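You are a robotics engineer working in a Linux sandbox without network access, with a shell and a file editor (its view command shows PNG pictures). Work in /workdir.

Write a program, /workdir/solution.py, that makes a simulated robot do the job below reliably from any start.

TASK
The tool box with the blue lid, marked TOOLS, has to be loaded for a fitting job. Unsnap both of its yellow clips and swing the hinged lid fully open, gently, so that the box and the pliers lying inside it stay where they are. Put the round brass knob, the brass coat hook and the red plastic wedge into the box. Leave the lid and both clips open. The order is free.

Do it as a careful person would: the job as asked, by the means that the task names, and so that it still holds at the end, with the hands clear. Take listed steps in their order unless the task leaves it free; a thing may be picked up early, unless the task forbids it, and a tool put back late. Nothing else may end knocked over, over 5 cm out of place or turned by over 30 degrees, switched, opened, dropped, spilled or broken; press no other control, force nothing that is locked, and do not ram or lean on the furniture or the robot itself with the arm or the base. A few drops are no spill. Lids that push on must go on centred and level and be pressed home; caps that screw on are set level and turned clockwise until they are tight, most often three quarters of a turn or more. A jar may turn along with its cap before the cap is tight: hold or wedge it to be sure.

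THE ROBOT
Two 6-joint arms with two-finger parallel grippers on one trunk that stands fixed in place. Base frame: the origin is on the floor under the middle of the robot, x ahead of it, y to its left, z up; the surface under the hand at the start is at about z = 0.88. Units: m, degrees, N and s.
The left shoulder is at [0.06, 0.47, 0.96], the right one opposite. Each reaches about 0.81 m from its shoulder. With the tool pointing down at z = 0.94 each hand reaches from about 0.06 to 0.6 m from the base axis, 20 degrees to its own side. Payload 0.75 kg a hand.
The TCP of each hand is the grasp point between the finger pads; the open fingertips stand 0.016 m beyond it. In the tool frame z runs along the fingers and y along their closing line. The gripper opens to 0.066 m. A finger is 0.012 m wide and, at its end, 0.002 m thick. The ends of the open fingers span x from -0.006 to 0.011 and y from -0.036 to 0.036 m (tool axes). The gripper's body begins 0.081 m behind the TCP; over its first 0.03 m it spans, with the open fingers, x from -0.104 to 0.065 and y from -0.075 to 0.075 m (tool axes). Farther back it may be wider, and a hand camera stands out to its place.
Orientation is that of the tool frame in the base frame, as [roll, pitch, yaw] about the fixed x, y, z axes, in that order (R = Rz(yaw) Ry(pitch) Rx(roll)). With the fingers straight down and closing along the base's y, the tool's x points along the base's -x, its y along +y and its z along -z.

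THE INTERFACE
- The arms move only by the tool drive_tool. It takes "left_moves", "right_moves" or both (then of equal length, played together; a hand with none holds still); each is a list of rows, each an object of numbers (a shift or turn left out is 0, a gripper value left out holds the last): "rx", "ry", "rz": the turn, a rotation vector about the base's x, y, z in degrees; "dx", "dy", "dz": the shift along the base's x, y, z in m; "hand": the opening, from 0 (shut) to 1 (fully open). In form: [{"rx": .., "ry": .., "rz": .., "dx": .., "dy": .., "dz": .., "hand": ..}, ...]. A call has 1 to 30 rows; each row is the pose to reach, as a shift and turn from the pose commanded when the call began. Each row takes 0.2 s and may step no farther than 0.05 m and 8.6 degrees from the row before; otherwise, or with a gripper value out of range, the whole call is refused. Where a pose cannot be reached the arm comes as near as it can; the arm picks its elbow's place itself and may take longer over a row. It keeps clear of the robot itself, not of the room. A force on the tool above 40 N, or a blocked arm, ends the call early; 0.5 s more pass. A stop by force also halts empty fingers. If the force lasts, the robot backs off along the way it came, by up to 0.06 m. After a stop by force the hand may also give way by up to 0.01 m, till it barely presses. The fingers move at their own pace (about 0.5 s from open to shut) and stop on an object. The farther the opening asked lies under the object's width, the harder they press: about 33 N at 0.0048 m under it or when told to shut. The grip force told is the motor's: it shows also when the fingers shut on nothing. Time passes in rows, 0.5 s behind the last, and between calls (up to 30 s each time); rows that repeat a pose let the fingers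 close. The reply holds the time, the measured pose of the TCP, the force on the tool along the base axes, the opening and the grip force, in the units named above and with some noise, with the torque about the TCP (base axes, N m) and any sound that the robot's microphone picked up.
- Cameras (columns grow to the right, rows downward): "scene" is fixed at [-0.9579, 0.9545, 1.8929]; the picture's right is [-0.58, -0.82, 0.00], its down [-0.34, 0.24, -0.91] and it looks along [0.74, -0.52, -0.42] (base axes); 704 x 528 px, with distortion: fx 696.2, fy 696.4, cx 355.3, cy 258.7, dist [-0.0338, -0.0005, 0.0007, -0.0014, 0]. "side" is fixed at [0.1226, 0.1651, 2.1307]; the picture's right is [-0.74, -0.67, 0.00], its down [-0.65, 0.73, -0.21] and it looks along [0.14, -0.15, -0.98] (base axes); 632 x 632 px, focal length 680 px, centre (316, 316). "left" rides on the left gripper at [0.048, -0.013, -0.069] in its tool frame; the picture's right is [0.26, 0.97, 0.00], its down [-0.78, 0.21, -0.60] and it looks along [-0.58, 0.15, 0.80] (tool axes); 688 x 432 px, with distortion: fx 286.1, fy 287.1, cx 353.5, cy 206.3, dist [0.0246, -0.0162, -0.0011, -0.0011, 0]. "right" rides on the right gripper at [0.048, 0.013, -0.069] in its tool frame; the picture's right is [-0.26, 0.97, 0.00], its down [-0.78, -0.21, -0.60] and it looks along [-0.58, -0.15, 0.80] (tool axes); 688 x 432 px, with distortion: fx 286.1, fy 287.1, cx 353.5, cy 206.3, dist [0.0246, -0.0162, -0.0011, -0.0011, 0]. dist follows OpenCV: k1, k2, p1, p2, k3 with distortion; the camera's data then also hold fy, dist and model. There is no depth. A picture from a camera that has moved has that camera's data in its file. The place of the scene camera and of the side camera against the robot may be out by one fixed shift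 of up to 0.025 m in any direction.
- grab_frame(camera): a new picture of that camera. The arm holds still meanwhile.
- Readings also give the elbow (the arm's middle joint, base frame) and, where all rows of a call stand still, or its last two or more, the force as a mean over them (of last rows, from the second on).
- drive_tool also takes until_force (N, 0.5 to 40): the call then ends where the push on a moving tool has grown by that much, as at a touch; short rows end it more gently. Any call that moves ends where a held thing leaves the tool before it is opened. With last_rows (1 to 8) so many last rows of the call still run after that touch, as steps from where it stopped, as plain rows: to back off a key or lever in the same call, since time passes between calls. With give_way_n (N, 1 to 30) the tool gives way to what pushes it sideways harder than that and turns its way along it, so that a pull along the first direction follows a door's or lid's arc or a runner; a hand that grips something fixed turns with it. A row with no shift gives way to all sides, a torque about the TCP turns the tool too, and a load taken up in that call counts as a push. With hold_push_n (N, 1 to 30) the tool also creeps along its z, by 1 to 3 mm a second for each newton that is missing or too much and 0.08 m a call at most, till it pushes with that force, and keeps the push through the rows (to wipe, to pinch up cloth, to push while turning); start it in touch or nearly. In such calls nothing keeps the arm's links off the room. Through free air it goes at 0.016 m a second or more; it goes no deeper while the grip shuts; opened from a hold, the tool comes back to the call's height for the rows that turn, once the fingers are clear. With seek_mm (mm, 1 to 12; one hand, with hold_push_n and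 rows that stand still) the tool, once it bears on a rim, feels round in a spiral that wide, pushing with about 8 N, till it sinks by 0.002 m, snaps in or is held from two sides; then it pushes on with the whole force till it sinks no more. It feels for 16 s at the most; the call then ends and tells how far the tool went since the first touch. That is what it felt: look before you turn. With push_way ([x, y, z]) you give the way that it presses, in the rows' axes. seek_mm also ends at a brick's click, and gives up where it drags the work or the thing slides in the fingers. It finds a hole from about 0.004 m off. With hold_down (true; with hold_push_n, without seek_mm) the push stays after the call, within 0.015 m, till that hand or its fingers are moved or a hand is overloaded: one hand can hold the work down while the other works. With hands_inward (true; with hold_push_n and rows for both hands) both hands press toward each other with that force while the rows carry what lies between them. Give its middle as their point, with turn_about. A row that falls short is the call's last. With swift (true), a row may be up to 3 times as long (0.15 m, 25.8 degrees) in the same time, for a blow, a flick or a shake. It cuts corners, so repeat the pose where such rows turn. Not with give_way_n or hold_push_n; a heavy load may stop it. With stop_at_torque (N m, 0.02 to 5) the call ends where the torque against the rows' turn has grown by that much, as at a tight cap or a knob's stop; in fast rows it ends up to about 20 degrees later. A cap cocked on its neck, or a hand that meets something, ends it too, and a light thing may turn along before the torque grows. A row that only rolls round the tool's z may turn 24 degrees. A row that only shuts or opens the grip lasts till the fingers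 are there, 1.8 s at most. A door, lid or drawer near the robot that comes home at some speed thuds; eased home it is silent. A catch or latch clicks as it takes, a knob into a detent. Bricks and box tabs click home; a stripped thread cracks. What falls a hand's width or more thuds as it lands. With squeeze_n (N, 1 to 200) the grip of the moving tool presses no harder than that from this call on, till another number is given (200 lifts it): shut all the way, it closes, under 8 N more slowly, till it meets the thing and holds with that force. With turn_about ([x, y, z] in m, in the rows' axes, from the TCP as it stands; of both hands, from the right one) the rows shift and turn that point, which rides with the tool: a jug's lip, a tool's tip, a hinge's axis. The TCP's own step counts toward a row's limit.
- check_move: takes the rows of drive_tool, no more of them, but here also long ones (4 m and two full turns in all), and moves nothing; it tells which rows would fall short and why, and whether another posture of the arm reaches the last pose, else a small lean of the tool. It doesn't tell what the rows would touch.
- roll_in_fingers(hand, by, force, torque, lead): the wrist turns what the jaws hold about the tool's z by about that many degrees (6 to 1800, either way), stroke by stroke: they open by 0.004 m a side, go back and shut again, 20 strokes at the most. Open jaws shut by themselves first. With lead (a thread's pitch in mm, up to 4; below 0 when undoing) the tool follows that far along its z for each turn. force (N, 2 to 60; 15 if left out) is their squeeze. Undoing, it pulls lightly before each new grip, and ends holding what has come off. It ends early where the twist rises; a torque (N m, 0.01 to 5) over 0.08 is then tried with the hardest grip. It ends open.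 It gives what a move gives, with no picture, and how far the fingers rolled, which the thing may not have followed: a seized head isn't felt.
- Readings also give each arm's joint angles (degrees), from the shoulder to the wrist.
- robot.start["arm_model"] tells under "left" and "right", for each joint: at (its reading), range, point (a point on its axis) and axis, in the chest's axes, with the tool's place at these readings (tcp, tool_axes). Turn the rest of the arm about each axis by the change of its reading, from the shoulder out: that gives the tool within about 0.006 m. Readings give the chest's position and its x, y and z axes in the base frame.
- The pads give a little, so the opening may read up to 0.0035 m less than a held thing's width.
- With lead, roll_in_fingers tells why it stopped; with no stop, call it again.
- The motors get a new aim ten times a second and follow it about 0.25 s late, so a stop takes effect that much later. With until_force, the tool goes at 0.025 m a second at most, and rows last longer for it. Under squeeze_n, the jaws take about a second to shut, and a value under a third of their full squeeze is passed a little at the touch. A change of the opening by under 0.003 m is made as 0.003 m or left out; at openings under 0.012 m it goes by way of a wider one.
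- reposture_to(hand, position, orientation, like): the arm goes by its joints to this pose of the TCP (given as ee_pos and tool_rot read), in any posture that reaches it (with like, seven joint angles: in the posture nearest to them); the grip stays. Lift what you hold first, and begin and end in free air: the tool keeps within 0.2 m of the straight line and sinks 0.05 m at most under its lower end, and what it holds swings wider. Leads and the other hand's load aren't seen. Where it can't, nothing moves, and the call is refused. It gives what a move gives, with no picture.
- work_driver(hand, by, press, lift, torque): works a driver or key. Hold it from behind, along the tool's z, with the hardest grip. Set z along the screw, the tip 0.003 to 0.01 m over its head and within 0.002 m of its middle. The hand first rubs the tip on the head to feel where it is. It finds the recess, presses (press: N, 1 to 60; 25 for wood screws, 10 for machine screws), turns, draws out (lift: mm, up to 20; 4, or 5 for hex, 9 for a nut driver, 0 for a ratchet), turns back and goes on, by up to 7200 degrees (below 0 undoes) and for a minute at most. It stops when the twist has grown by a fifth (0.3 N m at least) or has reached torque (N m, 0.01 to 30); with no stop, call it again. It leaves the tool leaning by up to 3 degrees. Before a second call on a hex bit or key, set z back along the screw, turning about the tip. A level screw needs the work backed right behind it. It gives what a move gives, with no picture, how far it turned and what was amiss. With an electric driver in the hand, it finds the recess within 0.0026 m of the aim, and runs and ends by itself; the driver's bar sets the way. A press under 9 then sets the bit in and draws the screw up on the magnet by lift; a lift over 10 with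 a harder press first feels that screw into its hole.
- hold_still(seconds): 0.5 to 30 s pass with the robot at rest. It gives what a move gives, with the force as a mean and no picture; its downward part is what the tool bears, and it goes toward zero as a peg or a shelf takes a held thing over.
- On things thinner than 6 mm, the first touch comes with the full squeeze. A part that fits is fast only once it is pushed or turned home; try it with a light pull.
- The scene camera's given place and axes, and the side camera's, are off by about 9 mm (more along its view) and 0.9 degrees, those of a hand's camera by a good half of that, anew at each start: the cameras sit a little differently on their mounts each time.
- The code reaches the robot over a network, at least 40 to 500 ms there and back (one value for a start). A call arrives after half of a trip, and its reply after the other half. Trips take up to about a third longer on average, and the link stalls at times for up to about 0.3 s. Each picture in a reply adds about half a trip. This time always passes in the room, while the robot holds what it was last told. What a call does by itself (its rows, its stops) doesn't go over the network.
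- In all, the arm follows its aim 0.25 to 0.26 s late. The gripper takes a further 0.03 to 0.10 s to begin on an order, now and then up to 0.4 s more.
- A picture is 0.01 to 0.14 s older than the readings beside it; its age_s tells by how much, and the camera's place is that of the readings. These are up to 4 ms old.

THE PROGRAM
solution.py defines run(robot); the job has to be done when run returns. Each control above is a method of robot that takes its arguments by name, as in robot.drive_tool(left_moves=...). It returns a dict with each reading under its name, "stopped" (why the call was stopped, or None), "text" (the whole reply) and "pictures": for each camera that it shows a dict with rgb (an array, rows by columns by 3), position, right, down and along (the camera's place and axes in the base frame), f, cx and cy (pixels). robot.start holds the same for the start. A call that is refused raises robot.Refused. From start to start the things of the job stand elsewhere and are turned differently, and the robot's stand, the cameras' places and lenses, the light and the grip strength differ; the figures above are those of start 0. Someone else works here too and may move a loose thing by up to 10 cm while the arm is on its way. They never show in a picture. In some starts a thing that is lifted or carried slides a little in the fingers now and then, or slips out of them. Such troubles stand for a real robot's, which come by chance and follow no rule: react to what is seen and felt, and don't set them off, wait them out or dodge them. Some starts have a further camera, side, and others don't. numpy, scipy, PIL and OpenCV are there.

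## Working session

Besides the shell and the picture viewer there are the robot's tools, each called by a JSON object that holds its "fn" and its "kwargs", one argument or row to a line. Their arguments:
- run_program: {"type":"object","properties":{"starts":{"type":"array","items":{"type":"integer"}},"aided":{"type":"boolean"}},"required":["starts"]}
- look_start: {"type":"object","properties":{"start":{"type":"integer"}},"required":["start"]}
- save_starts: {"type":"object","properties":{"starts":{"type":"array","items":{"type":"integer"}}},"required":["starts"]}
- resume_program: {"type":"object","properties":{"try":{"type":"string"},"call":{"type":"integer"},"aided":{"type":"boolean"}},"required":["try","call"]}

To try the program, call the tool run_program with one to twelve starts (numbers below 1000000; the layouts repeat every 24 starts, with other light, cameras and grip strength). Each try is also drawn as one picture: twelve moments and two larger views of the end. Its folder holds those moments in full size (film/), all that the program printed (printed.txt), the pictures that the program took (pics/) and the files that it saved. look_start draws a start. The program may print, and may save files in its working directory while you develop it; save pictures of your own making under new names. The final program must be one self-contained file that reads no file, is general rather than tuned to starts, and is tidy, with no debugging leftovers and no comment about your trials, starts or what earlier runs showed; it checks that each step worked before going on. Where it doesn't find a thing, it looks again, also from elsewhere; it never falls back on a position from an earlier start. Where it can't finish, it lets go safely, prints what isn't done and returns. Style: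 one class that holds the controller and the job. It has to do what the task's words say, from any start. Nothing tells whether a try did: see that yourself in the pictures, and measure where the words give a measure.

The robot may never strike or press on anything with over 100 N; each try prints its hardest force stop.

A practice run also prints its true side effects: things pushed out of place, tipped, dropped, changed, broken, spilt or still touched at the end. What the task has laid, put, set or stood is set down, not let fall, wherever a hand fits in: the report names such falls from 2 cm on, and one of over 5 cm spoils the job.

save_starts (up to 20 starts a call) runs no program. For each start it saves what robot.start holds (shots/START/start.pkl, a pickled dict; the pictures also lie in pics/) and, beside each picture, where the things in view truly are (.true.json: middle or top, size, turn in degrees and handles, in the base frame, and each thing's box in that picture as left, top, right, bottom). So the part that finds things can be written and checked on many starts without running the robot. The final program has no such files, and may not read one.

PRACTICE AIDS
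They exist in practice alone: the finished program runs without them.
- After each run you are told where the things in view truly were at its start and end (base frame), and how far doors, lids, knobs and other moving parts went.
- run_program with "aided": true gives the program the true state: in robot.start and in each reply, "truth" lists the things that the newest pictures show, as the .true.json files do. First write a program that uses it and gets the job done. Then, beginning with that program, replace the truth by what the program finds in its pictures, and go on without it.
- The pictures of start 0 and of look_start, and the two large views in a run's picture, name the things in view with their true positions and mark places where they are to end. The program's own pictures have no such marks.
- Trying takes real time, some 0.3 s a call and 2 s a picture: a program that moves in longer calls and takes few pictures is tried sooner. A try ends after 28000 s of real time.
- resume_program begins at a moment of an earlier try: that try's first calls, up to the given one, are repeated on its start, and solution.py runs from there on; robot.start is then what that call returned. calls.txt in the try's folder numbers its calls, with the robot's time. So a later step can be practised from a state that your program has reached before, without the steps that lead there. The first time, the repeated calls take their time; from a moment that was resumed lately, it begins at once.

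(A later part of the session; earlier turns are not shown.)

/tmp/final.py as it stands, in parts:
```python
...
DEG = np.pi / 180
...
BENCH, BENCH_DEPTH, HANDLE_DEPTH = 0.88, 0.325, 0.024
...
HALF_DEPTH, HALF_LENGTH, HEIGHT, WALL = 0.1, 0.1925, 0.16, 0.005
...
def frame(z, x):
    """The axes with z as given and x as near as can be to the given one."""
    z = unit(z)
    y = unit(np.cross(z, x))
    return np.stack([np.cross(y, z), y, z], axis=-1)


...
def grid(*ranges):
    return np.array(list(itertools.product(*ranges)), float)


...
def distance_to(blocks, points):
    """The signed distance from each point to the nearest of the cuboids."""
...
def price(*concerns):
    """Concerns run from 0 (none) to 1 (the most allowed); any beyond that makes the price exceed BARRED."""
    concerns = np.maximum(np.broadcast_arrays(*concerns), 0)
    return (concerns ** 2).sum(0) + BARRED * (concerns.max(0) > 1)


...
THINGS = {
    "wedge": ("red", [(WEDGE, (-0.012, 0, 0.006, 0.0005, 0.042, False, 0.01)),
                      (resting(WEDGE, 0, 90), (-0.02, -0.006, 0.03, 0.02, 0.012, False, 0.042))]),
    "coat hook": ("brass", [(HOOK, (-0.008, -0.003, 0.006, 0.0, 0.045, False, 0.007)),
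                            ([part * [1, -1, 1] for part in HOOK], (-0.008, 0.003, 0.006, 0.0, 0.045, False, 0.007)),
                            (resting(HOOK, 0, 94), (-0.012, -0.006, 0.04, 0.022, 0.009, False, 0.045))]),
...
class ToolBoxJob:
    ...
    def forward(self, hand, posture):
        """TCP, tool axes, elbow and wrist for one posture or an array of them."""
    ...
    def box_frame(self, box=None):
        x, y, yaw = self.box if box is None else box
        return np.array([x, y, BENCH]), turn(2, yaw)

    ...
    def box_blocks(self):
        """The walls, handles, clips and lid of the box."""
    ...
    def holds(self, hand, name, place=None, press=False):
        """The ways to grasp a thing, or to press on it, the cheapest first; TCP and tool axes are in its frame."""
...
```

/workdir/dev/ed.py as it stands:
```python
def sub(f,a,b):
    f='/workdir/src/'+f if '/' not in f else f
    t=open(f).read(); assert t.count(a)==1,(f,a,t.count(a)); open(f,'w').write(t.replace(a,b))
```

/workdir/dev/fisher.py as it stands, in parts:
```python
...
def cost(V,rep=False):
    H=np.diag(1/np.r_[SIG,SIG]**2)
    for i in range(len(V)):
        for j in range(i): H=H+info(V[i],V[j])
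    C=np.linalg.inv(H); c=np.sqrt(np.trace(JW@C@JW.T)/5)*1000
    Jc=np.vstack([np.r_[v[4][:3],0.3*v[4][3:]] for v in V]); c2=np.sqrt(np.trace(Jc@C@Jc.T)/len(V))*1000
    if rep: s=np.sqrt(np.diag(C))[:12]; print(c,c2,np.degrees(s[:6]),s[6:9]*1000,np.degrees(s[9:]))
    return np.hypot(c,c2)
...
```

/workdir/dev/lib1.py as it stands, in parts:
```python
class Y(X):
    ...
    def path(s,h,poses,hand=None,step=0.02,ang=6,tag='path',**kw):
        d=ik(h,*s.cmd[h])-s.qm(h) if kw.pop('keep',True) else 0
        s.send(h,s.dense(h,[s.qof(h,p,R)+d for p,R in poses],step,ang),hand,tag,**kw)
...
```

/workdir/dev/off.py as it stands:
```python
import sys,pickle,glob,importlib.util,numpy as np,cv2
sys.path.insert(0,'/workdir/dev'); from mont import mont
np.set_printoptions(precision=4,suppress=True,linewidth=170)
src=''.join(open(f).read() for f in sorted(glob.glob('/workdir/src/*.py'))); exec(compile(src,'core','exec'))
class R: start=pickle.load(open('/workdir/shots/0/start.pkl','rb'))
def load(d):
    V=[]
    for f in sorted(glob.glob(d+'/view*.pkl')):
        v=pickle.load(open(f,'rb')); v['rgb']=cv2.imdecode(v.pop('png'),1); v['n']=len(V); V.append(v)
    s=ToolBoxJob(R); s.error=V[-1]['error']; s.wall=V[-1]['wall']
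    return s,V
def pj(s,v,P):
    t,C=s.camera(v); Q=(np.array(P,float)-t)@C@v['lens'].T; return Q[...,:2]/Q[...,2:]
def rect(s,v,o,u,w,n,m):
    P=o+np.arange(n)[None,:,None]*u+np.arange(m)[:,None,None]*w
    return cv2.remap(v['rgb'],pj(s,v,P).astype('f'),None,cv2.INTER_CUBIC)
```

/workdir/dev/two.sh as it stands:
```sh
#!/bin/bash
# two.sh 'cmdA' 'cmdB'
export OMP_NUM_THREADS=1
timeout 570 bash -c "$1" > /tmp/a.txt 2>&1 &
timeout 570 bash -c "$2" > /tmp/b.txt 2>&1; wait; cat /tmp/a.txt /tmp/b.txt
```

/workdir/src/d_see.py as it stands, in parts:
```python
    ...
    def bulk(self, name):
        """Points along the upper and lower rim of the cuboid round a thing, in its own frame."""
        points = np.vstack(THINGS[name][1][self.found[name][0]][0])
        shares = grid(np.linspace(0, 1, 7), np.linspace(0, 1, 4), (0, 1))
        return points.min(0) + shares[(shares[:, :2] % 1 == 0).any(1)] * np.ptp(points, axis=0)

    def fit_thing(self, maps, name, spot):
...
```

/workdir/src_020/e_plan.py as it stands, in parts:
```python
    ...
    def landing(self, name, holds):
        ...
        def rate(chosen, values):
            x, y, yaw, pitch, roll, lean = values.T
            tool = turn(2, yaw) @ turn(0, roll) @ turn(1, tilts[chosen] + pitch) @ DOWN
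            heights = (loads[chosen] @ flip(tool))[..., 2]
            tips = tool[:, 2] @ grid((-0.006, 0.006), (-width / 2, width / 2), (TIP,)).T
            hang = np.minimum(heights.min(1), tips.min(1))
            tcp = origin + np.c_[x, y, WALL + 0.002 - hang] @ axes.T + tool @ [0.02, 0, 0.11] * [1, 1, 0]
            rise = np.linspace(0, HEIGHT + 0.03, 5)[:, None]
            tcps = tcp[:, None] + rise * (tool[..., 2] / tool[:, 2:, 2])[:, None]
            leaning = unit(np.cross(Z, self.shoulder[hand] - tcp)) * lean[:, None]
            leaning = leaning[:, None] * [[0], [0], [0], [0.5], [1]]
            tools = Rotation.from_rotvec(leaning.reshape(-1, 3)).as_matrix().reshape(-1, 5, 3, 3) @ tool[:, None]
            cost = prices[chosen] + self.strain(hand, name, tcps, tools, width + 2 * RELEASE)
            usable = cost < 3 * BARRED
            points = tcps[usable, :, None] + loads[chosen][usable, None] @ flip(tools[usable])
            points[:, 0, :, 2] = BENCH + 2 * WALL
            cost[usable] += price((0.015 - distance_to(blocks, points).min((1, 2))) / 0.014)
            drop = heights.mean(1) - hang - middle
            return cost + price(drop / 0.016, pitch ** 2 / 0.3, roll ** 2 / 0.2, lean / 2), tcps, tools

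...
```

```bash
cd /workdir; cat dev/lg.py; grep -n "RAISED" runs/021_start213/log.txt | cut -c1-110; python3 dev/lg.py runs/021_start213 140 300 | cut -c1-210 | head -70
```

```text
import sys,re
f=open(sys.argv[1]+'/log.txt').read().split('\n'); t0=float(sys.argv[2]) if len(sys.argv)>2 else 0; t1=float(sys.argv[3]) if len(sys.argv)>3 else 1e9
mv=len(sys.argv)>4
for l in f:
    m=re.match(r'\s*([\d.]+) +(.*)',l)
    if not m or not t0<=float(m[1])<=t1: continue
    s=m[2]
    if s.startswith(('view','calibrate')) or (s.startswith('mv') and not mv): continue
    n=re.search(r"\['(....)",s)
    if ' box [' in s:
        head,rest=s.split(' box [',1)
        if n and n[1] in('wedg','coat','knob','plie'):
            k=re.search(n[1]+r' \d \[.*?\] (\[.*?\])?',rest); s=head+' '+(k[0] if k else '')
        else: s=head+' ['+re.split(' (?:wedg|coat|knob|plie)',rest)[0]
    print(m[1],re.sub(r' +',' ',s).replace('array','').replace('[ ','['))
135: 272.1 put_in ['knob'] RAISED RuntimeError('a move was stopped in row 4 (right hand): the force on the too
165: 323.8 put_in ['knob'] RAISED RuntimeError('a move was stopped in row 4 (right hand): the force on the too
197: 378.7 put_in ['knob'] RAISED RuntimeError('a move was stopped in row 4 (right hand): the force on the too
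232: 442.1 put_in ['knob'] RAISED RuntimeError('a move was stopped in row 4 (right hand): the force on the too
167.4 inspect_lid ['left'] [0.414 0.095 0.002] ang [89, 89, 97] []
167.4 open_lid [] [0.414 0.095 0.002] ang [89, 89, 97] []
172.4 recognise ['pliers'] 0 ('pliers', 0, 0.91, 8015) 
172.4 locate ['pliers'] plie 0 [0.412 0.092] 
181.4 recognise ['wedge'] 0 ('wedge', 0, 0.93, 7013) 
181.4 locate ['wedge'] wedg 0 [0.552 -0.297] 
181.4 landing ['wedge'] price 2.00 right hold 0.23 tilt -40 w 0.042 [0.466 0.04 0.919] 5.5s
181.4 landing ['wedge'] price 102.86 right hold 0.23 tilt -40 w 0.042 [0.457 -0.01 0.917] 6.4s
201.4 track ['right', 'wedge'] True ('wedge', 0, 0.95, 11601) [0.414 0.095 0.002] ang [89, 89, 97] []
203.6 track ['right', 'wedge'] True ('wedge', 0, 0.79, 16170) [0.414 0.095 0.002] ang [89, 89, 97] []
208.2 take ['wedge'] wedg 0 [0.553 -0.298] 
231.8 track ['right', 'wedge'] True ('wedge', 0, 0.98, 2473) [0.414 0.095 0.002] ang [89, 89, 97] []
231.8 put_in ['wedge'] True wedg 0 [0.489 0.039] 
231.8 stow ['wedge'] wedg 0 [0.489 0.039] 
235.6 recognise ['knob'] 0 ('knob', 0, 0.95, 1644) 
235.6 locate ['knob'] knob 0 [0.412 -0.229] 
235.6 landing ['knob'] price 0.74 right hold 0.09 tilt -15 w 0.018 [0.441 -0.022 0.919] 6.5s
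235.6 landing ['knob'] price 1.03 right hold 0.15 tilt -25 w 0.018 [0.44 -0.018 0.918] 5.6s
253.3 track ['right', 'knob'] True ('knob', 0, 0.97, 3469) [0.414 0.095 0.002] ang [89, 89, 97] []
257.9 track ['right', 'knob'] True ('knob', 0, 0.97, 5029) [0.414 0.095 0.002] ang [89, 89, 97] []
262.0 take ['knob'] knob 0 [0.412 -0.229] 
272.1 put_in ['knob'] RAISED RuntimeError('a move was stopped in row 4 (right hand): the force on the tool passed its limit at 40 N (the readings are from after the stop); the commanded pose is now the measured
285.8 let_go [] [0.414 0.095 0.002] ang [89, 89, 97] []
287.6 recognise ['knob'] 0 ('knob', 0, 0.96, 1753) 
287.6 locate ['knob'] knob 0 [0.411 -0.23 ] 
287.6 landing ['knob'] price 0.94 right hold 0.12 tilt -20 w 0.018 [0.443 -0.017 0.921] 6.1s
287.6 landing ['knob'] price 1.01 right hold 0.17 tilt -30 w 0.018 [0.442 -0.022 0.921] 6.7s
```

View /workdir/runs/021_start213/film.png

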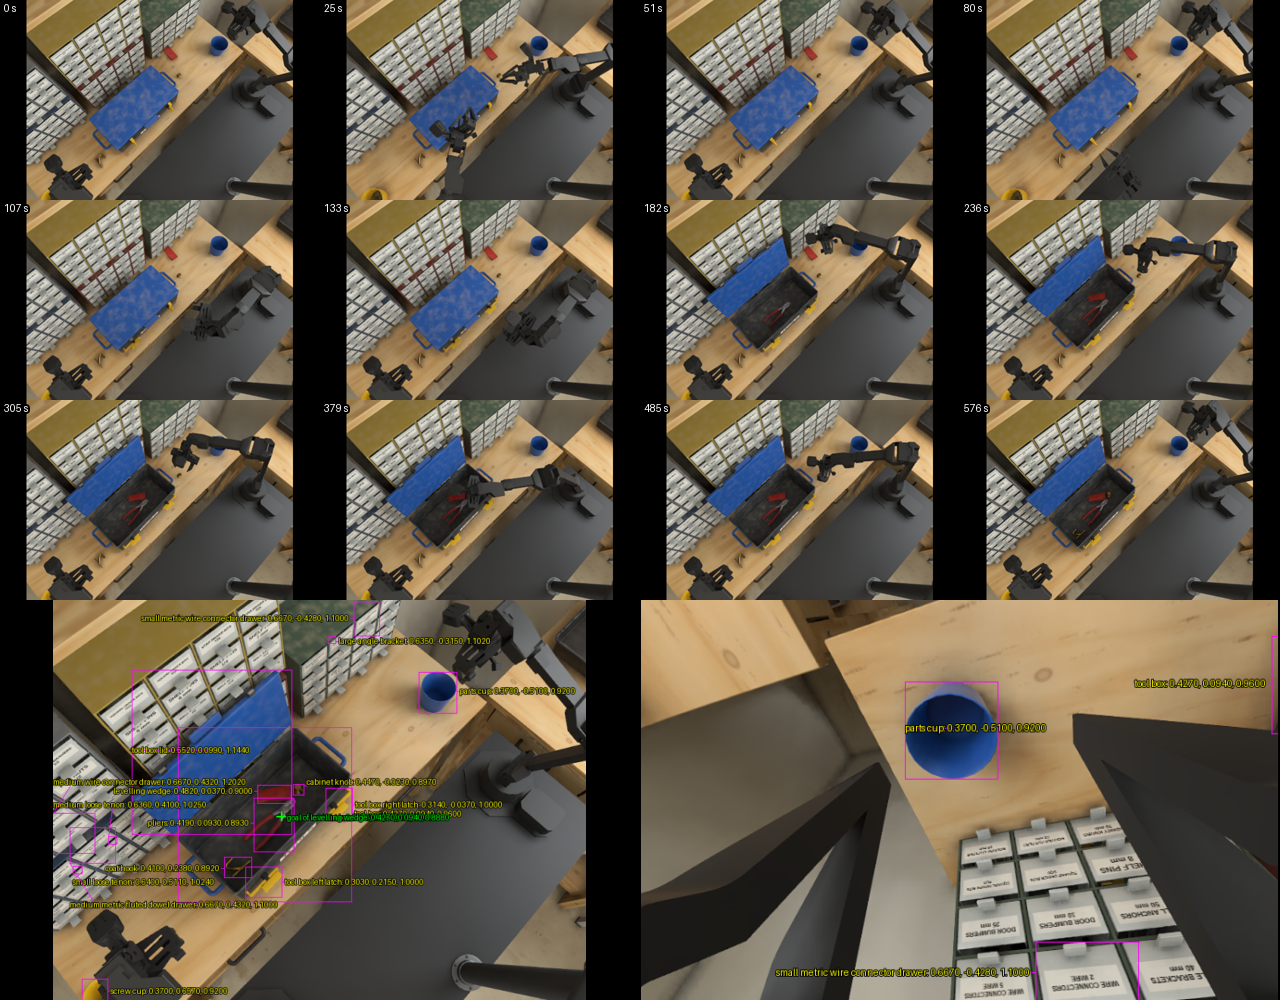

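```bash
cd /workdir; python3 dev/lg.py runs/021_start213 208 232 1 | cut -c1-150; echo; python3 dev/lg.py runs/021_start213 261 276 1 | cut -c1-150;  echo; python3 dev/lg.py runs/021_start213 316 325 1 | cut -c1-150; echo; python3 dev/lg.py runs/021_start213 372 380 1 | cut -c1-150; echo; python3 dev/lg.py runs/021_start213 435 443 1 | cut -c1-150; echo;  python3 dev/lg.py runs/021_start213 490 520 1 | cut -c1-150; ls runs/021_start213/film
```

```text
208.2 mv r take [0.5352 -0.2942 0.8988] err [3.2 0.5 2.2] F [-7.5, -1.7, 3.9] w 0.0408 q [29, 19, 106, -51, 31, 78] 
208.2 take ['wedge'] wedg 0 [0.553 -0.298] 
210.3 mv r put_in [0.5038 -0.2878 0.9251] err [0.3 2. -6. ] F [14.3, 7.3, -5.5] w 0.0408 q [33, 13, 110, -47, 36, 75] 
214.3 mv r put_in [0.3648 -0.0166 1.1084] err [-2.2 -0.1 -0.1] F [-10.2, -18.6, -12.1] w 0.0408 q [62, 20, 60, -17, 73, 13] 
217.6 mv r put_in [0.4394 0.0251 0.9682] err [-1.7 -1. 2.2] F [-8.5, -11.1, 1.1] w 0.0408 q [57, 37, 57, -16, 58, 12] 
219.3 mv r put_in [0.4507 0.038 0.9338] err [-7.8 2. 1. ] F [-12.6, -10.8, 1.6] w 0.0408 q [56, 43, 53, -15, 56, 12] 
220.5 mv r put_in [0.4546 0.0399 0.9322] err [-3.8 3.9 -0.6] F [-22.8, -24.2, -2.2] w 0.0408 q [56, 44, 52, -16, 57, 12] 
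221.6 mv r put_in [0.4551 0.0396 0.932 ] err [-3.4 3.6 -0.8] F [-19.7, -16.2, -3.5] w 0.0408 q [56, 44, 52, -16, 57, 12] 
222.7 mv r put_in [0.4555 0.0384 0.9315] err [-2.9 2.4 -1.2] F [-5.8, 4.0, -1.0] w 0.0408 q [56, 44, 52, -15, 57, 12] 
224.9 mv r put_in [0.4662 0.0376 0.9204] err [0.4 -2.7 1.8] F [-23.6, -23.0, -0.2] w 0.0408 q [55, 46, 50, -16, 57, 12] 
226.3 mv r put_in [0.4789 0.0291 0.9181] err [13.1 -11.1 -0.4] F [-17.0, -22.6, -3.1] w 0.0528 q [54, 47, 49, -16, 57, 12] 
230.4 mv r put_in [0.3806 -0.0209 1.1017] err [13.7 -4.4 -6.9] F [0.0, 1.1, -8.8] w 0.0528 q [60, 22, 58, -17, 74, 13] 
231.8 mv r put_in [0.3801 -0.0208 1.1067] err [13.1 -4.3 -1.9] F [11.4, 15.9, 6.3] w 0.0656 q [61, 21, 58, -18, 74, 14] 
231.8 track ['right', 'wedge'] True ('wedge', 0, 0.98, 2473) [0.414 0.095 0.002] ang [89, 89, 97] []
231.8 put_in ['wedge'] True wedg 0 [0.489 0.039] 
231.8 stow ['wedge'] wedg 0 [0.489 0.039] 

262.0 mv r take [0.412 -0.2286 0.9088] err [1.1 0.9 -0.2] F [2.2, 1.3, 9.0] w 0.0148 q [34, 10, 108, 2, 47, -7] 
262.0 take ['knob'] knob 0 [0.412 -0.229] 
264.0 mv r put_in [0.4036 -0.2355 0.9478] err [1.6 1.4 -4.7] F [-1.2, -0.8, -10.3] w 0.0152 q [34, 5, 107, 1, 54, -6] 
267.5 mv r put_in [0.3777 -0.0099 1.1092] err [-1.7 0.8 0. ] F [-14.1, -25.5, -15.4] w 0.0152 q [62, 34, 33, -20, 94, 11] 
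270.4 mv r put_in [0.4177 -0.0126 0.9938] err [-7.8 6.5 27.2] F [9.1, 19.9, 22.9] w 0.0152 q [57, 42, 39, -16, 88, 8] 
272.1 mv r put_in [0.418 -0.0109 0.9935] err [0. 0. 0.] F [1.2, 1.3, 2.2] w 0.0152 q [57, 41, 42, -15, 85, 8] ['stops so far: 1, the hardest at 40 N',
272.1 put_in ['knob'] RAISED RuntimeError('a move was stopped in row 4 (right hand): the force on the tool passed its limit at 40 N (the readings are 
274.0 mv r let_go [0.4053 -0.0103 1.0327] err [0.3 1.6 1.5] F [-6.5, -11.3, -8.8] w 0.0152 q [58, 41, 35, -16, 92, 8] ['stops so far: 1, the hardest a

319.2 mv r put_in [0.3868 -0.013 1.1108] err [0.3 -1.2 -0.5] F [-13.7, -21.7, -13.3] w 0.0156 q [61, 29, 43, -18, 85, 1] ['stops so far: 1, the hardes
322.1 mv r put_in [0.4238 -0.0112 0.9923] err [-5. 4.3 23.4] F [12.0, 21.8, 21.7] w 0.0156 q [56, 44, 37, -13, 89, -4] ['stops so far: 1, the hardest 
323.8 mv r put_in [0.4245 -0.0095 0.9946] err [0. 0. 0.] F [-16.9, -24.3, -10.0] w 0.0156 q [56, 43, 39, -13, 86, -4] ['stops so far: 2, the hardest a
323.8 put_in ['knob'] RAISED RuntimeError('a move was stopped in row 4 (right hand): the force on the tool passed its limit at 40 N (the readings are 

374.0 mv r put_in [0.3741 -0.009 1.1096] err [-1.2 0.8 -2.1] F [-12.3, -22.5, -14.3] w 0.0156 q [64, 28, 46, -23, 84, 20] ['stops so far: 2, the harde
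377.1 mv r put_in [0.4202 -0.0101 0.9957] err [-6.8 6.5 26.5] F [7.4, 15.6, 29.3] w 0.0156 q [58, 42, 41, -18, 86, 13] ['stops so far: 2, the hardest 
378.7 mv r put_in [0.421 -0.0088 0.9958] err [0. 0. 0.] F [-4.8, -8.0, -2.4] w 0.0156 q [58, 41, 42, -17, 84, 12] ['stops so far: 3, the hardest at 40
378.7 put_in ['knob'] RAISED RuntimeError('a move was stopped in row 4 (right hand): the force on the tool passed its limit at 40 N (the readings are 

437.3 mv r put_in [0.3822 -0.0111 1.1108] err [-0. 0.4 0.1] F [-13.1, -23.0, -14.2] w 0.0148 q [62, 28, 46, -20, 83, 15] ['stops so far: 3, the hardes
440.3 mv r put_in [0.419 -0.0143 0.9919] err [-5.9 5.5 23.7] F [12.3, 23.3, 22.5] w 0.0148 q [57, 44, 37, -15, 90, 8] ['stops so far: 3, the hardest a
442.1 mv r put_in [0.4197 -0.0125 0.9926] err [0. 0. 0.] F [-15.8, -23.3, -10.1] w 0.0148 q [57, 42, 41, -14, 86, 8] ['stops so far: 4, the hardest at
442.1 put_in ['knob'] RAISED RuntimeError('a move was stopped in row 4 (right hand): the force on the tool passed its limit at 40 N (the readings are 

492.5 mv r put_in [0.3819 -0.0104 1.1096] err [0. 0.9 -0.4] F [-14.4, -25.8, -16.3] w 0.0152 q [62, 33, 36, -20, 91, 12] ['stops so far: 4, the hardes
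495.6 mv r put_in [0.4287 -0.0176 0.9663] err [0.4 0.7 -1.2] F [13.4, 20.7, 5.7] w 0.0152 q [56, 46, 37, -16, 89, 8] ['stops so far: 4, the hardest at
497.3 mv r put_in [0.4382 -0.0199 0.934 ] err [-0.9 0.1 -0.2] F [-1.0, -0.4, 4.4] w 0.0152 q [55, 46, 43, -16, 82, 9] ['stops so far: 4, the hardest a
498.9 mv r put_in [0.4435 -0.0207 0.9196] err [-0.3 0. -0.4] F [3.5, 6.5, 6.3] w 0.0152 q [55, 47, 44, -16, 81, 9] ['stops so far: 4, the hardest at 4
500.1 mv r put_in [0.444 -0.0208 0.9189] err [0.2 -0.1 -1.1] F [1.0, 1.9, 5.1] w 0.0272 q [55, 47, 44, -16, 80, 9] ['stops so far: 4, the hardest at 4
504.0 mv r put_in [0.384 -0.008 1.0966] err [2.1 3.2 -13.3] F [6.7, 11.2, 0.8] w 0.0272 q [62, 35, 35, -20, 92, 11] ['stops so far: 4, the hardest at 
505.4 mv r put_in [0.3839 -0.0084 1.0989] err [2. 2.8 -11.1] F [1.5, 1.6, -4.9] w 0.066 q [62, 34, 36, -20, 91, 12] ['stops so far: 4, the hardest at 
505.4 track ['right', 'knob'] False ('knob', 0, 0.47, 221) [0.414 0.095 0.002] ang [89, 89, 97] []
505.4 put_in ['knob'] False knob 0 [0.448 -0.027] 
508.6 mv r locate [0.4111 -0.0406 1.0526] err [0.8 1.9 1.4] F [-6.6, -8.7, -2.3] w 0.066 q [55, 48, 16, -13, 110, -41] ['stops so far: 4, the hardest 
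508.6 recognise ['knob'] 0 ('knob', 0, 0.8, 1124) 
508.6 locate ['knob'] knob 0 [0.45 -0.023] 
508.6 stow ['knob'] knob 0 [0.45 -0.023] 
514.4 mv r locate [0.3047 -0.4682 1.1587] err [3.9 1.8 2.4] F [11.9, 0.7, 9.0] w 0.066 q [0, -18, 90, 0, 109, 1] ['stops so far: 4, the hardest at 40 
517.0 mv l locate [0.3609 0.3994 1.0072] err [-2.2 -0.2 2.5] F [1.1, 0.2, 6.7] w 0.066 q [-13, -7, 108, 0, 81, 36] ['stops so far: 4, the hardest at 4
517.0 recognise ['coat hook'] 0 ('coat hook', 0, 0.94, 2229) 
517.0 locate ['coat hook'] coat 0 [0.369 0.388] 
517.0 landing ['coat hook'] price 0.53 left hold 0.40 tilt 30 w 0.045 [0.414 0.238 0.905] 5.9s
517.0 landing ['coat hook'] price 0.59 left hold 0.40 tilt 30 w 0.045 [0.43 0.232 0.908] 5.8s
00_0s.png
01_25s.png
02_51s.png
03_80s.png
04_107s.png
05_133s.png
06_182s.png
07_236s.png
08_305s.png
09_379s.png
10_485s.png
11_576s.png
```

```bash
cd /workdir; python3 - <<'E'
import cv2,numpy as np,glob
F=sorted(glob.glob('runs/021_start213/film/*.png'))
ims=[cv2.imread(F[i]) for i in (5,6,7,8,9,11)]
print(ims[0].shape)
h,w=ims[0].shape[:2]
c=[cv2.resize(i[int(.15*h):int(.85*h),int(.12*w):int(.8*w)],(500,500)) for i in ims]
cv2.imwrite('dev/m1.png',np.vstack([np.hstack(c[:3]),np.hstack(c[3:])]))
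# box shift by template match on the yellow clips
def yel(i):
    b,g,r=[i[...,k].astype(int) for k in range(3)]
    m=((r>120)&(g>90)&(b<0.3*r)).astype(np.uint8); m[:int(.45*h)]=0; m[:,:int(.3*w)]=0
    n,l,st,ce=cv2.connectedComponentsWithStats(m); return [(ce[k].round(1).tolist(),int(st[k,4])) for k in range(1,n) if st[k,4]>25]
for f in F[5:]: print(f[-12:],yel(cv2.imread(f)))
E
```

```text
(400, 640, 3)
/05_133s.png [([343.0, 215.6], 239), ([268.3, 288.0], 275)]
/06_182s.png [([342.2, 215.7], 239), ([267.1, 287.5], 279)]
/07_236s.png [([338.4, 207.2], 235), ([267.1, 282.0], 285)]
/08_305s.png [([338.3, 207.4], 232), ([267.1, 281.9], 286)]
/09_379s.png [([337.5, 208.8], 212), ([267.1, 282.0], 285)]
/10_485s.png [([338.3, 207.3], 235), ([267.1, 281.9], 285)]
/11_576s.png [([338.6, 207.5], 239), ([267.4, 281.8], 282)]
```

View /workdir/dev/m1.png

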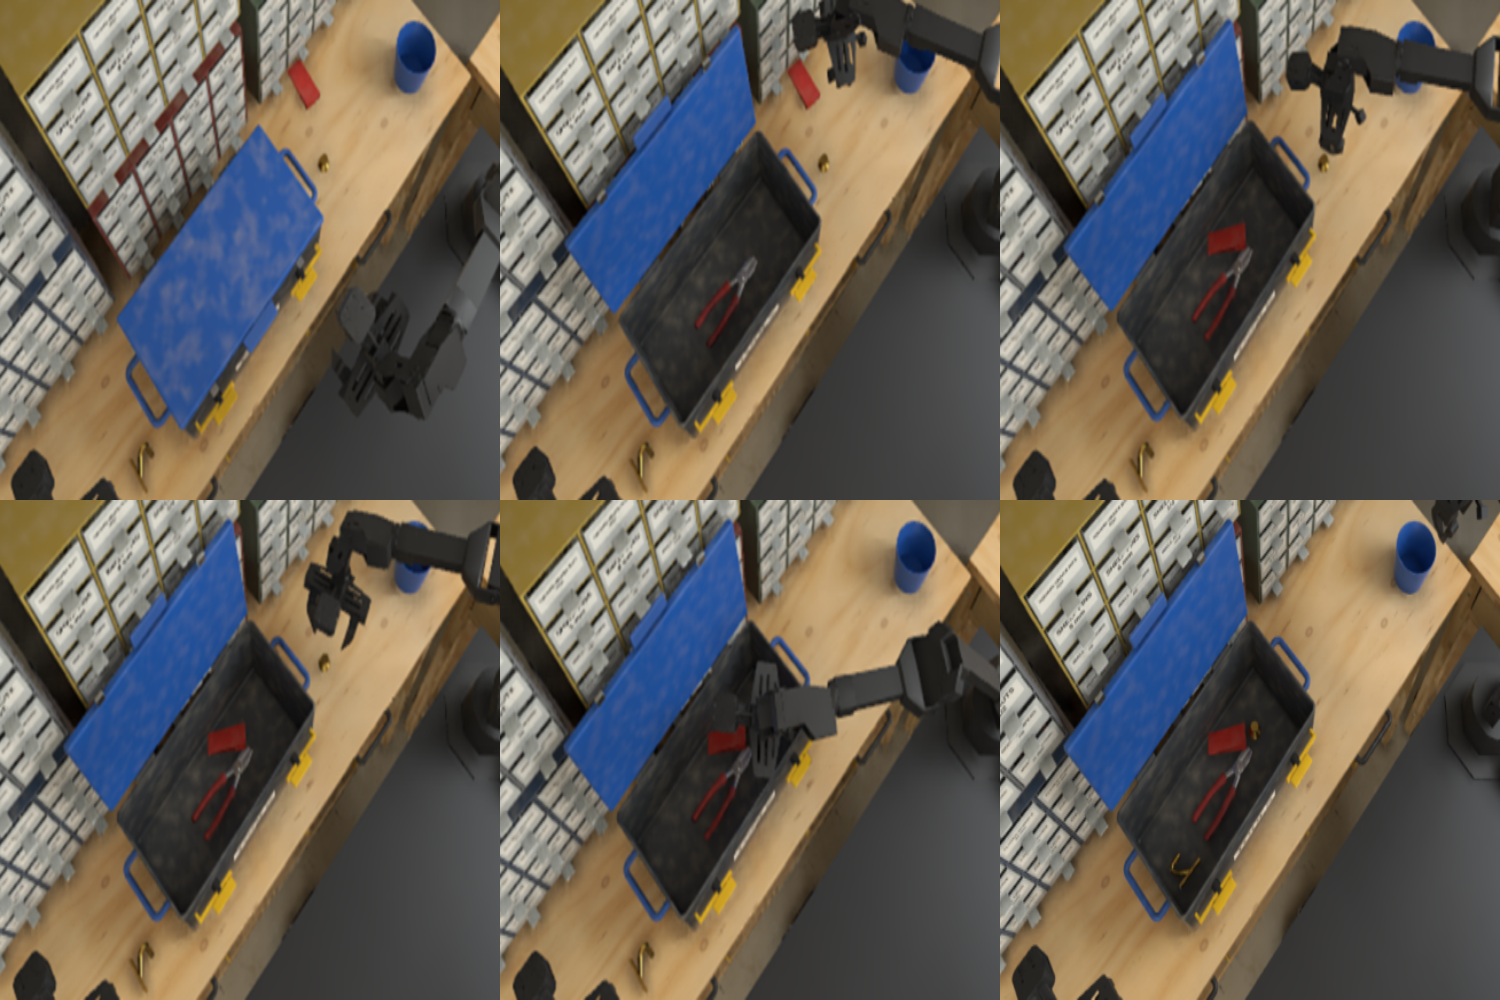

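```bash
cd /workdir; cat > dev/r7.py <<'E'
from p1 import *
s,V=load('runs/021_start213')
v=[v for v in V if v['tag']=='track'][0]
s.box=v['box']; s.lid=v['lid']; s.clips=v['clips']; s.cups=v['cups']; s.found=dict(v['found']); s.white=v['white']
h=[h for h in s.holds('right','wedge') if abs(h['tilt']+40*DEG)<1e-3][0]
tool=s.forward('right',np.array([55,46,50,-16,57,12])*DEG)[1]
P=np.array([0.466,0.04,0.919])+h['load']@tool.T
o,a=s.box_frame(); Q=(P-o)@a
print(s.box,Q.min(0),Q.max(0)); print(np.sort(Q[:,0])[::-1][:14])
P[:,2]=BENCH+2*WALL; print(distance_to(s.box_blocks(),P).min())
E
python3 dev/r7.py
```

```text
[0.4139 0.095  0.0017] [ 0.02   -0.0902  0.0071] [0.1136 0.0038 0.0456]
[0.1136 0.1135 0.1037 0.1036 0.1029 0.1028 0.0938 0.0937 0.0923 0.0922 0.084  0.0839 0.0816 0.0816]
0.001181854154551524
```

```bash
cd /workdir; t=$(grep "RAISED" runs/021_start294/log.txt | head -1 | awk '{print int($1)}'); python3 dev/lg.py runs/021_start294 $((t-26)) $((t+30)) 1 | cut -c1-170; cat dev/lay2.py; cat dev/lay.py
```

```text
159.1 mv l take [0.3317 0.2937 0.9413] err [-1.2 1. 1.9] F [0.8, 0.2, 6.3] w 0.0661 q [-23, -8, 124, -20, 55, -110] 
159.9 mv l take [0.3318 0.2937 0.941 ] err [-1.1 1. 1.6] F [0.4, -0.4, 5.4] w 0.0661 q [-23, -8, 125, -20, 55, -110] 
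160.8 mv l take [0.333 0.293 0.9393] err [0.1 0.3 -0.1] F [1.9, -1.0, 6.4] w 0.0661 q [-23, -8, 125, -21, 54, -109] 
160.8 track ['left', 'coat hook'] True ('coat hook', 0, 0.96, 4092) [0.418 -0.056 0.005] ang [89, 90, 99] []
162.1 mv l take [0.3322 0.2831 0.9154] err [-1.5 -0.1 1.4] F [1.1, 0.7, 6.3] w 0.0661 q [-24, -5, 127, -23, 49, -108] 
162.9 mv l take [0.3347 0.2813 0.9138] err [1. -1.8 -0.2] F [-11.7, 3.7, -1.4] w 0.0661 q [-24, -4, 127, -23, 49, -108] 
163.6 mv l take [0.3337 0.2853 0.9108] err [-0. 2.2 -3.2] F [11.5, -4.9, -3.1] w 0.0661 q [-24, -4, 127, -22, 49, -108] 
164.4 mv l take [0.3331 0.2829 0.9138] err [-0.6 -0.3 -0.2] F [11.2, -3.0, -3.9] w 0.0661 q [-24, -4, 127, -23, 49, -108] 
164.4 track ['left', 'coat hook'] True ('coat hook', 0, 0.97, 5641) [0.418 -0.056 0.005] ang [89, 90, 99] []
166.2 mv l take [0.3345 0.277 0.8999] err [0. -0.4 2.8] F [0.7, 1.0, 6.8] w 0.0661 q [-25, -2, 128, -24, 45, -107] 
167.7 mv l take [0.3343 0.2769 0.8996] err [-0.2 -0.5 2.5] F [-0.9, 3.4, 6.3] w 0.0451 q [-25, -2, 128, -24, 45, -107] 
167.7 take ['coat hook'] coat 0 [0.331 0.281] 
169.3 mv l put_in [0.3344 0.293 0.9389] err [1.9 0.3 -0.5] F [1.4, -2.2, -9.3] w 0.0451 q [-23, -8, 125, -21, 54, -109] 
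178.3 mv l put_in [0.4012 0.0296 1.0972] err [-0.1 -1. 0.7] F [-1.4, 4.0, -0.5] w 0.0451 q [-61, 38, 30, 26, 98, 73] 
180.4 mv l put_in [0.4233 0.0465 1.0323] err [0. 0. 0.] F [-13.5, 19.1, -9.2] w 0.0 q [-57, 46, 26, 22, 104, 78] ['heard: thud', 'stopped in row 6 (left hand): the held t
180.4 put_in ['coat hook'] RAISED RuntimeError('a move was stopped in row 6 (left hand): the held thing left the tool; the commanded pose is now the measured one')
181.4 mv l let_go [0.4236 0.0464 1.0287] err [0.3 -0.1 -3.6] F [10.4, -13.9, 7.5] w 0.0119 q [-57, 46, 27, 22, 103, 78] 
182.4 mv l let_go [0.4232 0.047 1.0287] err [-0.1 0.4 -3.6] F [-10.0, 14.7, -9.2] w 0.0241 q [-57, 46, 27, 22, 103, 78] 
183.2 mv l let_go [0.4232 0.047 1.0288] err [-0. 0. 0.1] F [9.1, -13.2, 5.7] w 0.0241 q [-57, 46, 27, 22, 103, 78] 
184.5 mv l let_go [0.4237 0.047 1.0226] err [0.5 0. -6.1] F [14.4, -21.0, 7.6] w 0.0655 q [-57, 46, 28, 22, 102, 78] 
184.5 let_go [] [0.418 -0.056 0.005] ang [89, 90, 99] []
187.7 mv l locate [0.4139 0.0488 1.0041] err [1.1 -0.3 1.4] F [-4.3, 5.0, 0.5] w 0.0655 q [-51, 50, 20, 2, 110, 0] 
187.7 recognise ['coat hook'] 1 ('coat hook', 0, 0.7, 747) 
192.8 mv l locate [0.3011 0.4698 1.1562] err [0.2 -0.2 0.1] F [12.4, 0.8, 7.5] w 0.0655 q [0, -19, 91, 0, 109, 0] 
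196.9 mv r locate [0.4404 -0.0683 0.9919] err [0.7 2.8 -0.7] F [-15.8, -20.5, -8.6] w 0.0661 q [50, 34, 53, -9, 83, 98] 
196.9 recognise ['coat hook'] 0 ('coat hook', 0, 0.53, 2579) 
196.9 locate ['coat hook'] coat 0 [0.474 -0.089] 
196.9 stow ['coat hook'] coat 0 [0.474 -0.089] 
202.1 mv r locate [0.4701 -0.4177 0.9968] err [-0.1 1. 3.1] F [3.6, -0.1, 6.6] w 0.0661 q [8, 12, 87, -1, 82, 150] 
202.1 recognise ['wedge'] 0 ('wedge', 0, 0.93, 10300) 
202.1 locate ['wedge'] wedg 0 [0.455 -0.431] 
202.1 landing ['wedge'] price 0.85 right hold 0.11 tilt 15 w 0.042 [0.457 -0.173 0.909] 6.5s
202.1 landing ['wedge'] price 0.72 right hold 0.11 tilt 15 w 0.042 [0.449 -0.175 0.907] 6.0s
from lay import *
# noisy offline planning: python3 dev/lay2.py seed move k...
rng=np.random.default_rng(int(sys.argv[1])); move=float(sys.argv[2])
for k in map(int,sys.argv[3:]):
    s,T=layout(k); off=np.r_[rng.uniform(-.008,.008,2),0]; s.box=s.box+off+np.r_[rng.normal(0,.002,2),rng.normal(0,.012)]; s.wall+=off[0]+rng.normal(0,.004)
    s.found={n:(r,p+off) for n,(r,p) in s.found.items()}; s.random=rng
    if move:
      for n in LOAD:
        old=s.found[n]
        for _ in range(200):
            a=rng.uniform(0,7); d=rng.uniform(0.04,move); p=old[1]+[d*np.cos(a),d*np.sin(a),rng.normal(0,.5)]; s.found[n]=(0,p); o,ax=s.thing_frame(p)
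            if not s.in_box(p) and p[0]>s.wall-0.305 and distance_to(s.room_blocks(without=n)+s.box_blocks(),o+s.bulk(n)@ax.T).min()>0.01: break
        else: s.found[n]=old
    sides={n:(p[1]-s.box[1])*s.box[1] for n,(_,p) in s.found.items()}; out=f'{k:2d} '; t=time.time()
    for n in sorted(LOAD,key=lambda n:sides[n]>0):
      out+=f' | {n[:4]} {(s.found[n][1][:2]-[0,s.box[1]]).round(2).tolist()}'
      for it in range(5):
        p=min((s.landing(n,s.holds(h,n)) for h in HANDS),key=lambda p:p['price'])
        if p['price']>HANDY and it<4:
            q=s.shifting(n)
            if q['price']<min(p['price']-0.5,100):
                out+=' %.0f>%s%s%.1f%s'%(p['price'],q['hold']['hand'][0],'c' if q['hold']['width'] else 'D',q['price'],(q['end'][:2]-[0,s.box[1]]).round(2).tolist()); s.found[n]=(0,q['end']+rng.normal(0,[.003,.003,.05])); continue
        if p['price']>=100: out+=' FAIL %.0f'%p['price']; break
        hd=p['hold']; out+=' %s %.1f'%(hd['hand'][0],p['price'])
        Rr=p['axes'][0]@hd['axes'].T; c=p['tcps'][0]-Rr@hd['tcp']; s.found[n]=(0,np.r_[c[:2],np.arctan2(Rr[1,0],Rr[0,0])]); break
    print(out,'%.0fs'%(time.time()-t),flush=True)
from p1 import *
import json
def layout(k):
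    T={}
    for f in glob.glob(f'/workdir/shots/{k}/pics/*.true.json')+glob.glob(f'/workdir/shots/{k}/*.true.json'):
        j=json.load(open(f)); j=j if isinstance(j,list) else j.get('things',j)
        for t in j: T[t['name']]=t
    s=ToolBoxJob(R); s.box=tp(T,'tool box'); s.wall=0.625 if k%24 in(10,19) else 0.575; s.clips={1:CLIP_OPEN,-1:CLIP_OPEN}
    s.lid=min(100*DEG,90*DEG+np.arcsin(np.clip((s.wall-s.lid_frame(0)[0][0]-0.016)/0.229,-1,1)))
    s.cups=[np.array(T[n]['centre'][:2]) for n in('parts cup','screw cup') if n in T]
    s.found={n:(0,tp(T,tn)) for n,tn in NM.items() if tn in T}; s.found['pliers']=(0,s.box+[0.003,0,-90*DEG])
    return s,T
if __name__=='__main__':
  for k in map(int,sys.argv[1:]):
    s,T=layout(k); print(k,'box',s.box[:2])
    for n in('wedge','coat hook','knob'):
      for it in range(5):
        t=time.time(); P=[(s.landing(n,s.holds(h,n)),getattr(s,'report',0)) for h in HANDS]; p,r=min(P,key=lambda p:p[0]['price'])
        if p['price']>2.5:
            q=s.shifting(n)
            print('   SHIFT',n,s.found[n][1],round(float(p['price']),2),'->',round(float(q['price']),2),*((q['hold']['hand'],q['hold']['width'],round(q['hold']['tilt']/DEG),round(q['hold']['price'],2),q['end']-s.found[n][1]) if 'end' in q else ()),round(time.time()-t,1))
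            if q['price']<min(p['price']-0.5,100): s.found[n]=(0,q['end']); continue
        if 'hold' not in p: break
        hd=p['hold']
        print('  ',n[:4],hd['hand'][0],'%.2f hold %.2f tilt %d'%(p['price'],hd['price'],round(hd['tilt']/DEG)),(r[:2]*1000).round(),(r[2:]/DEG).round(),round(time.time()-t,1))
        Rr=p['axes'][0]@hd['axes'].T; c=p['tcps'][0]-Rr@hd['tcp']; s.found[n]=(0,np.r_[c[:2],np.arctan2(Rr[1,0],Rr[0,0])]); break
```

```bash
cd /workdir; python3 - <<'E'
import sys; sys.path.insert(0,'/workdir/dev')
from ed import sub
sub('d_see.py','''        """Points along the upper and lower rim of the cuboid round a thing, in its own frame."""
        points = np.vstack(THINGS[name][1][self.found[name][0]][0])
        shares = grid(np.linspace(0, 1, 7), np.linspace(0, 1, 4), (0, 1))
        return points.min(0) + shares[(shares[:, :2] % 1 == 0).any(1)] * np.ptp(points, axis=0)
''','''        """Points over the upper and lower face of the cuboid round a thing, in its own frame."""
        points = np.vstack(THINGS[name][1][self.found[name][0]][0])
        return points.min(0) + grid(np.linspace(0, 1, 7), np.linspace(0, 1, 4), (0, 1)) * np.ptp(points, axis=0)
''')
sub('e_plan.py','''            cost[usable] += price((0.015 - distance_to(blocks, points).min((1, 2))) / 0.014)
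''','''            across, along, up = np.moveaxis(abs((points - origin) @ axes), -1, 0)
            inside = np.maximum(np.minimum(HALF_DEPTH - across, HALF_LENGTH - along) - WALL, up - HEIGHT).min((1, 2))
            cost[usable] += price((0.018 - inside) / 0.012, (0.015 - distance_to(blocks, points).min((1, 2))) / 0.013)
''')
E
dev/two.sh 'python3 dev/lay2.py 1 0 21 0 2 4 6 8 10 12' 'python3 dev/lay2.py 1 0 1 3 5 7 9 11 13 15' | cut -c1-230
```

```text
21  | wedg [0.55, -0.39] 103>rc1.7[0.5, -0.43] r 1.3 | knob [0.41, -0.32] r 0.4 | coat [0.36, 0.3] l 0.6 49s
 0  | wedg [0.35, -0.44] 102>rc1.5[0.34, -0.44] r 1.4 | knob [0.39, -0.28] r 1.0 | coat [0.38, 0.3] l 0.2 73s
 2  | coat [0.4, 0.44] l 1.7 | wedg [0.52, -0.43] r 1.9 | knob [0.43, -0.28] r 0.3 21s
 4  | wedg [0.44, -0.41] r 1.3 | knob [0.35, -0.33] r 0.6 | coat [0.32, 0.29] l 0.4 21s
 6  | coat [0.33, 0.34] l 1.3 | wedg [0.45, -0.37] r 1.0 | knob [0.35, -0.31] r 0.3 28s
 8  | coat [0.33, 0.38] l 0.3 | wedg [0.46, -0.35] r 1.1 | knob [0.28, -0.3] r 0.3 24s
10  | coat [0.34, 0.31] r 0.2 | wedg [0.58, -0.41] 900>rD3.7[0.51, -0.43] r 1.1 | knob [0.43, -0.34] r 0.2 49s
12  | coat [0.41, 0.43] l 1.7 | wedg [0.39, -0.36] r 0.9 | knob [0.3, -0.28] r 0.2 23s
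 1  | coat [0.31, 0.3] l 0.6 | wedg [0.37, -0.45] r 1.0 | knob [0.38, -0.28] r 0.3 25s
 3  | wedg [0.53, -0.42] r 3.9 | knob [0.27, -0.31] r 0.3 | coat [0.44, 0.32] l 0.2 39s
 5  | coat [0.27, 0.34] r 0.7 | wedg [0.54, -0.35] 900>rD3.9[0.47, -0.36] r 1.2 | knob [0.28, -0.29] r 0.3 53s
 7  | wedg [0.37, -0.4] r 1.9 | knob [0.44, -0.31] r 0.4 | coat [0.31, 0.31] l 0.3 21s
 9  | wedg [0.45, -0.32] 102>rc1.7[0.44, -0.34] r 1.6 | knob [0.33, -0.35] r 0.5 | coat [0.4, 0.36] l 0.2 53s
11  | coat [0.32, 0.35] l 1.2 | wedg [0.33, -0.41] r 2.0 | knob [0.27, -0.28] r 0.2 27s
13  | wedg [0.48, -0.3] 900>rD4.1[0.44, -0.38] r 1.6 | knob [0.4, -0.3] r 0.6 | coat [0.29, 0.31] l 0.3 41s
15  | wedg [0.4, -0.41] r 2.5 | knob [0.41, -0.28] r 0.4 | coat [0.31, 0.33] l 0.2 24s
```

```bash
cd /workdir; dev/two.sh 'python3 dev/lay2.py 2 0 14 16 18 20 22 3 0 15' 'python3 dev/lay2.py 2 0 17 19 23 3 21 9 7 11' | cut -c1-230
```

```text
14  | coat [0.41, 0.43] l 1.2 | wedg [0.42, -0.33] r 1.4 | knob [0.32, -0.28] r 0.4 21s
16  | coat [0.46, 0.38] 103>lc1.1[0.32, 0.34] r 0.5 | wedg [0.54, -0.43] 900>rD4.0[0.49, -0.38] r 1.3 | knob [0.27, -0.26] r 0.5 101s
18  | coat [0.32, 0.39] l 0.7 | wedg [0.32, -0.4] r 1.2 | knob [0.32, -0.29] r 0.3 26s
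20  | coat [0.39, 0.29] l 2.1 | wedg [0.44, -0.31] r 1.3 | knob [0.34, -0.39] r 0.2 26s
22  | wedg [0.52, -0.46] r 2.2 | knob [0.37, -0.36] r 0.5 | coat [0.36, 0.33] l 0.2 24s
 3  | wedg [0.53, -0.42] 103>rc2.4[0.47, -0.42] r 1.2 | knob [0.27, -0.31] r 0.5 | coat [0.44, 0.33] l 0.2 48s
 0  | wedg [0.35, -0.44] 102>rc2.1[0.36, -0.43] r 2.1 | knob [0.39, -0.28] r 1.5 | coat [0.39, 0.3] l 0.2 69s
15  | wedg [0.39, -0.41] r 1.3 | knob [0.4, -0.28] r 0.7 | coat [0.31, 0.33] l 0.2 24s
17  | coat [0.3, 0.41] l 0.5 | wedg [0.51, -0.43] r 1.2 | knob [0.26, -0.23] r 0.3 20s
19  | coat [0.46, 0.29] 105>lc3.6[0.35, 0.29] r 1.5 | wedg [0.49, -0.34] r 1.0 | knob [0.35, -0.28] r 0.3 71s
23  | wedg [0.45, -0.45] r 1.4 | knob [0.33, -0.31] r 0.5 | coat [0.31, 0.33] l 0.3 25s
 3  | wedg [0.54, -0.41] 3>rc2.3[0.48, -0.4] r 1.3 | knob [0.28, -0.31] r 0.4 | coat [0.45, 0.33] l 0.2 51s
21  | wedg [0.55, -0.39] 103>rc2.2[0.51, -0.41] r 1.4 | knob [0.41, -0.32] r 0.3 | coat [0.37, 0.3] l 0.4 50s
 9  | wedg [0.45, -0.32] r 1.4 | knob [0.33, -0.34] r 0.5 | coat [0.4, 0.36] l 0.2 23s
 7  | wedg [0.37, -0.4] 3>rc1.5[0.37, -0.4] r 1.3 | knob [0.44, -0.31] r 0.8 | coat [0.3, 0.31] l 0.2 77s
11  | coat [0.32, 0.35] l 1.2 | wedg [0.33, -0.41] r 2.3 | knob [0.27, -0.28] r 0.2 23s
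```

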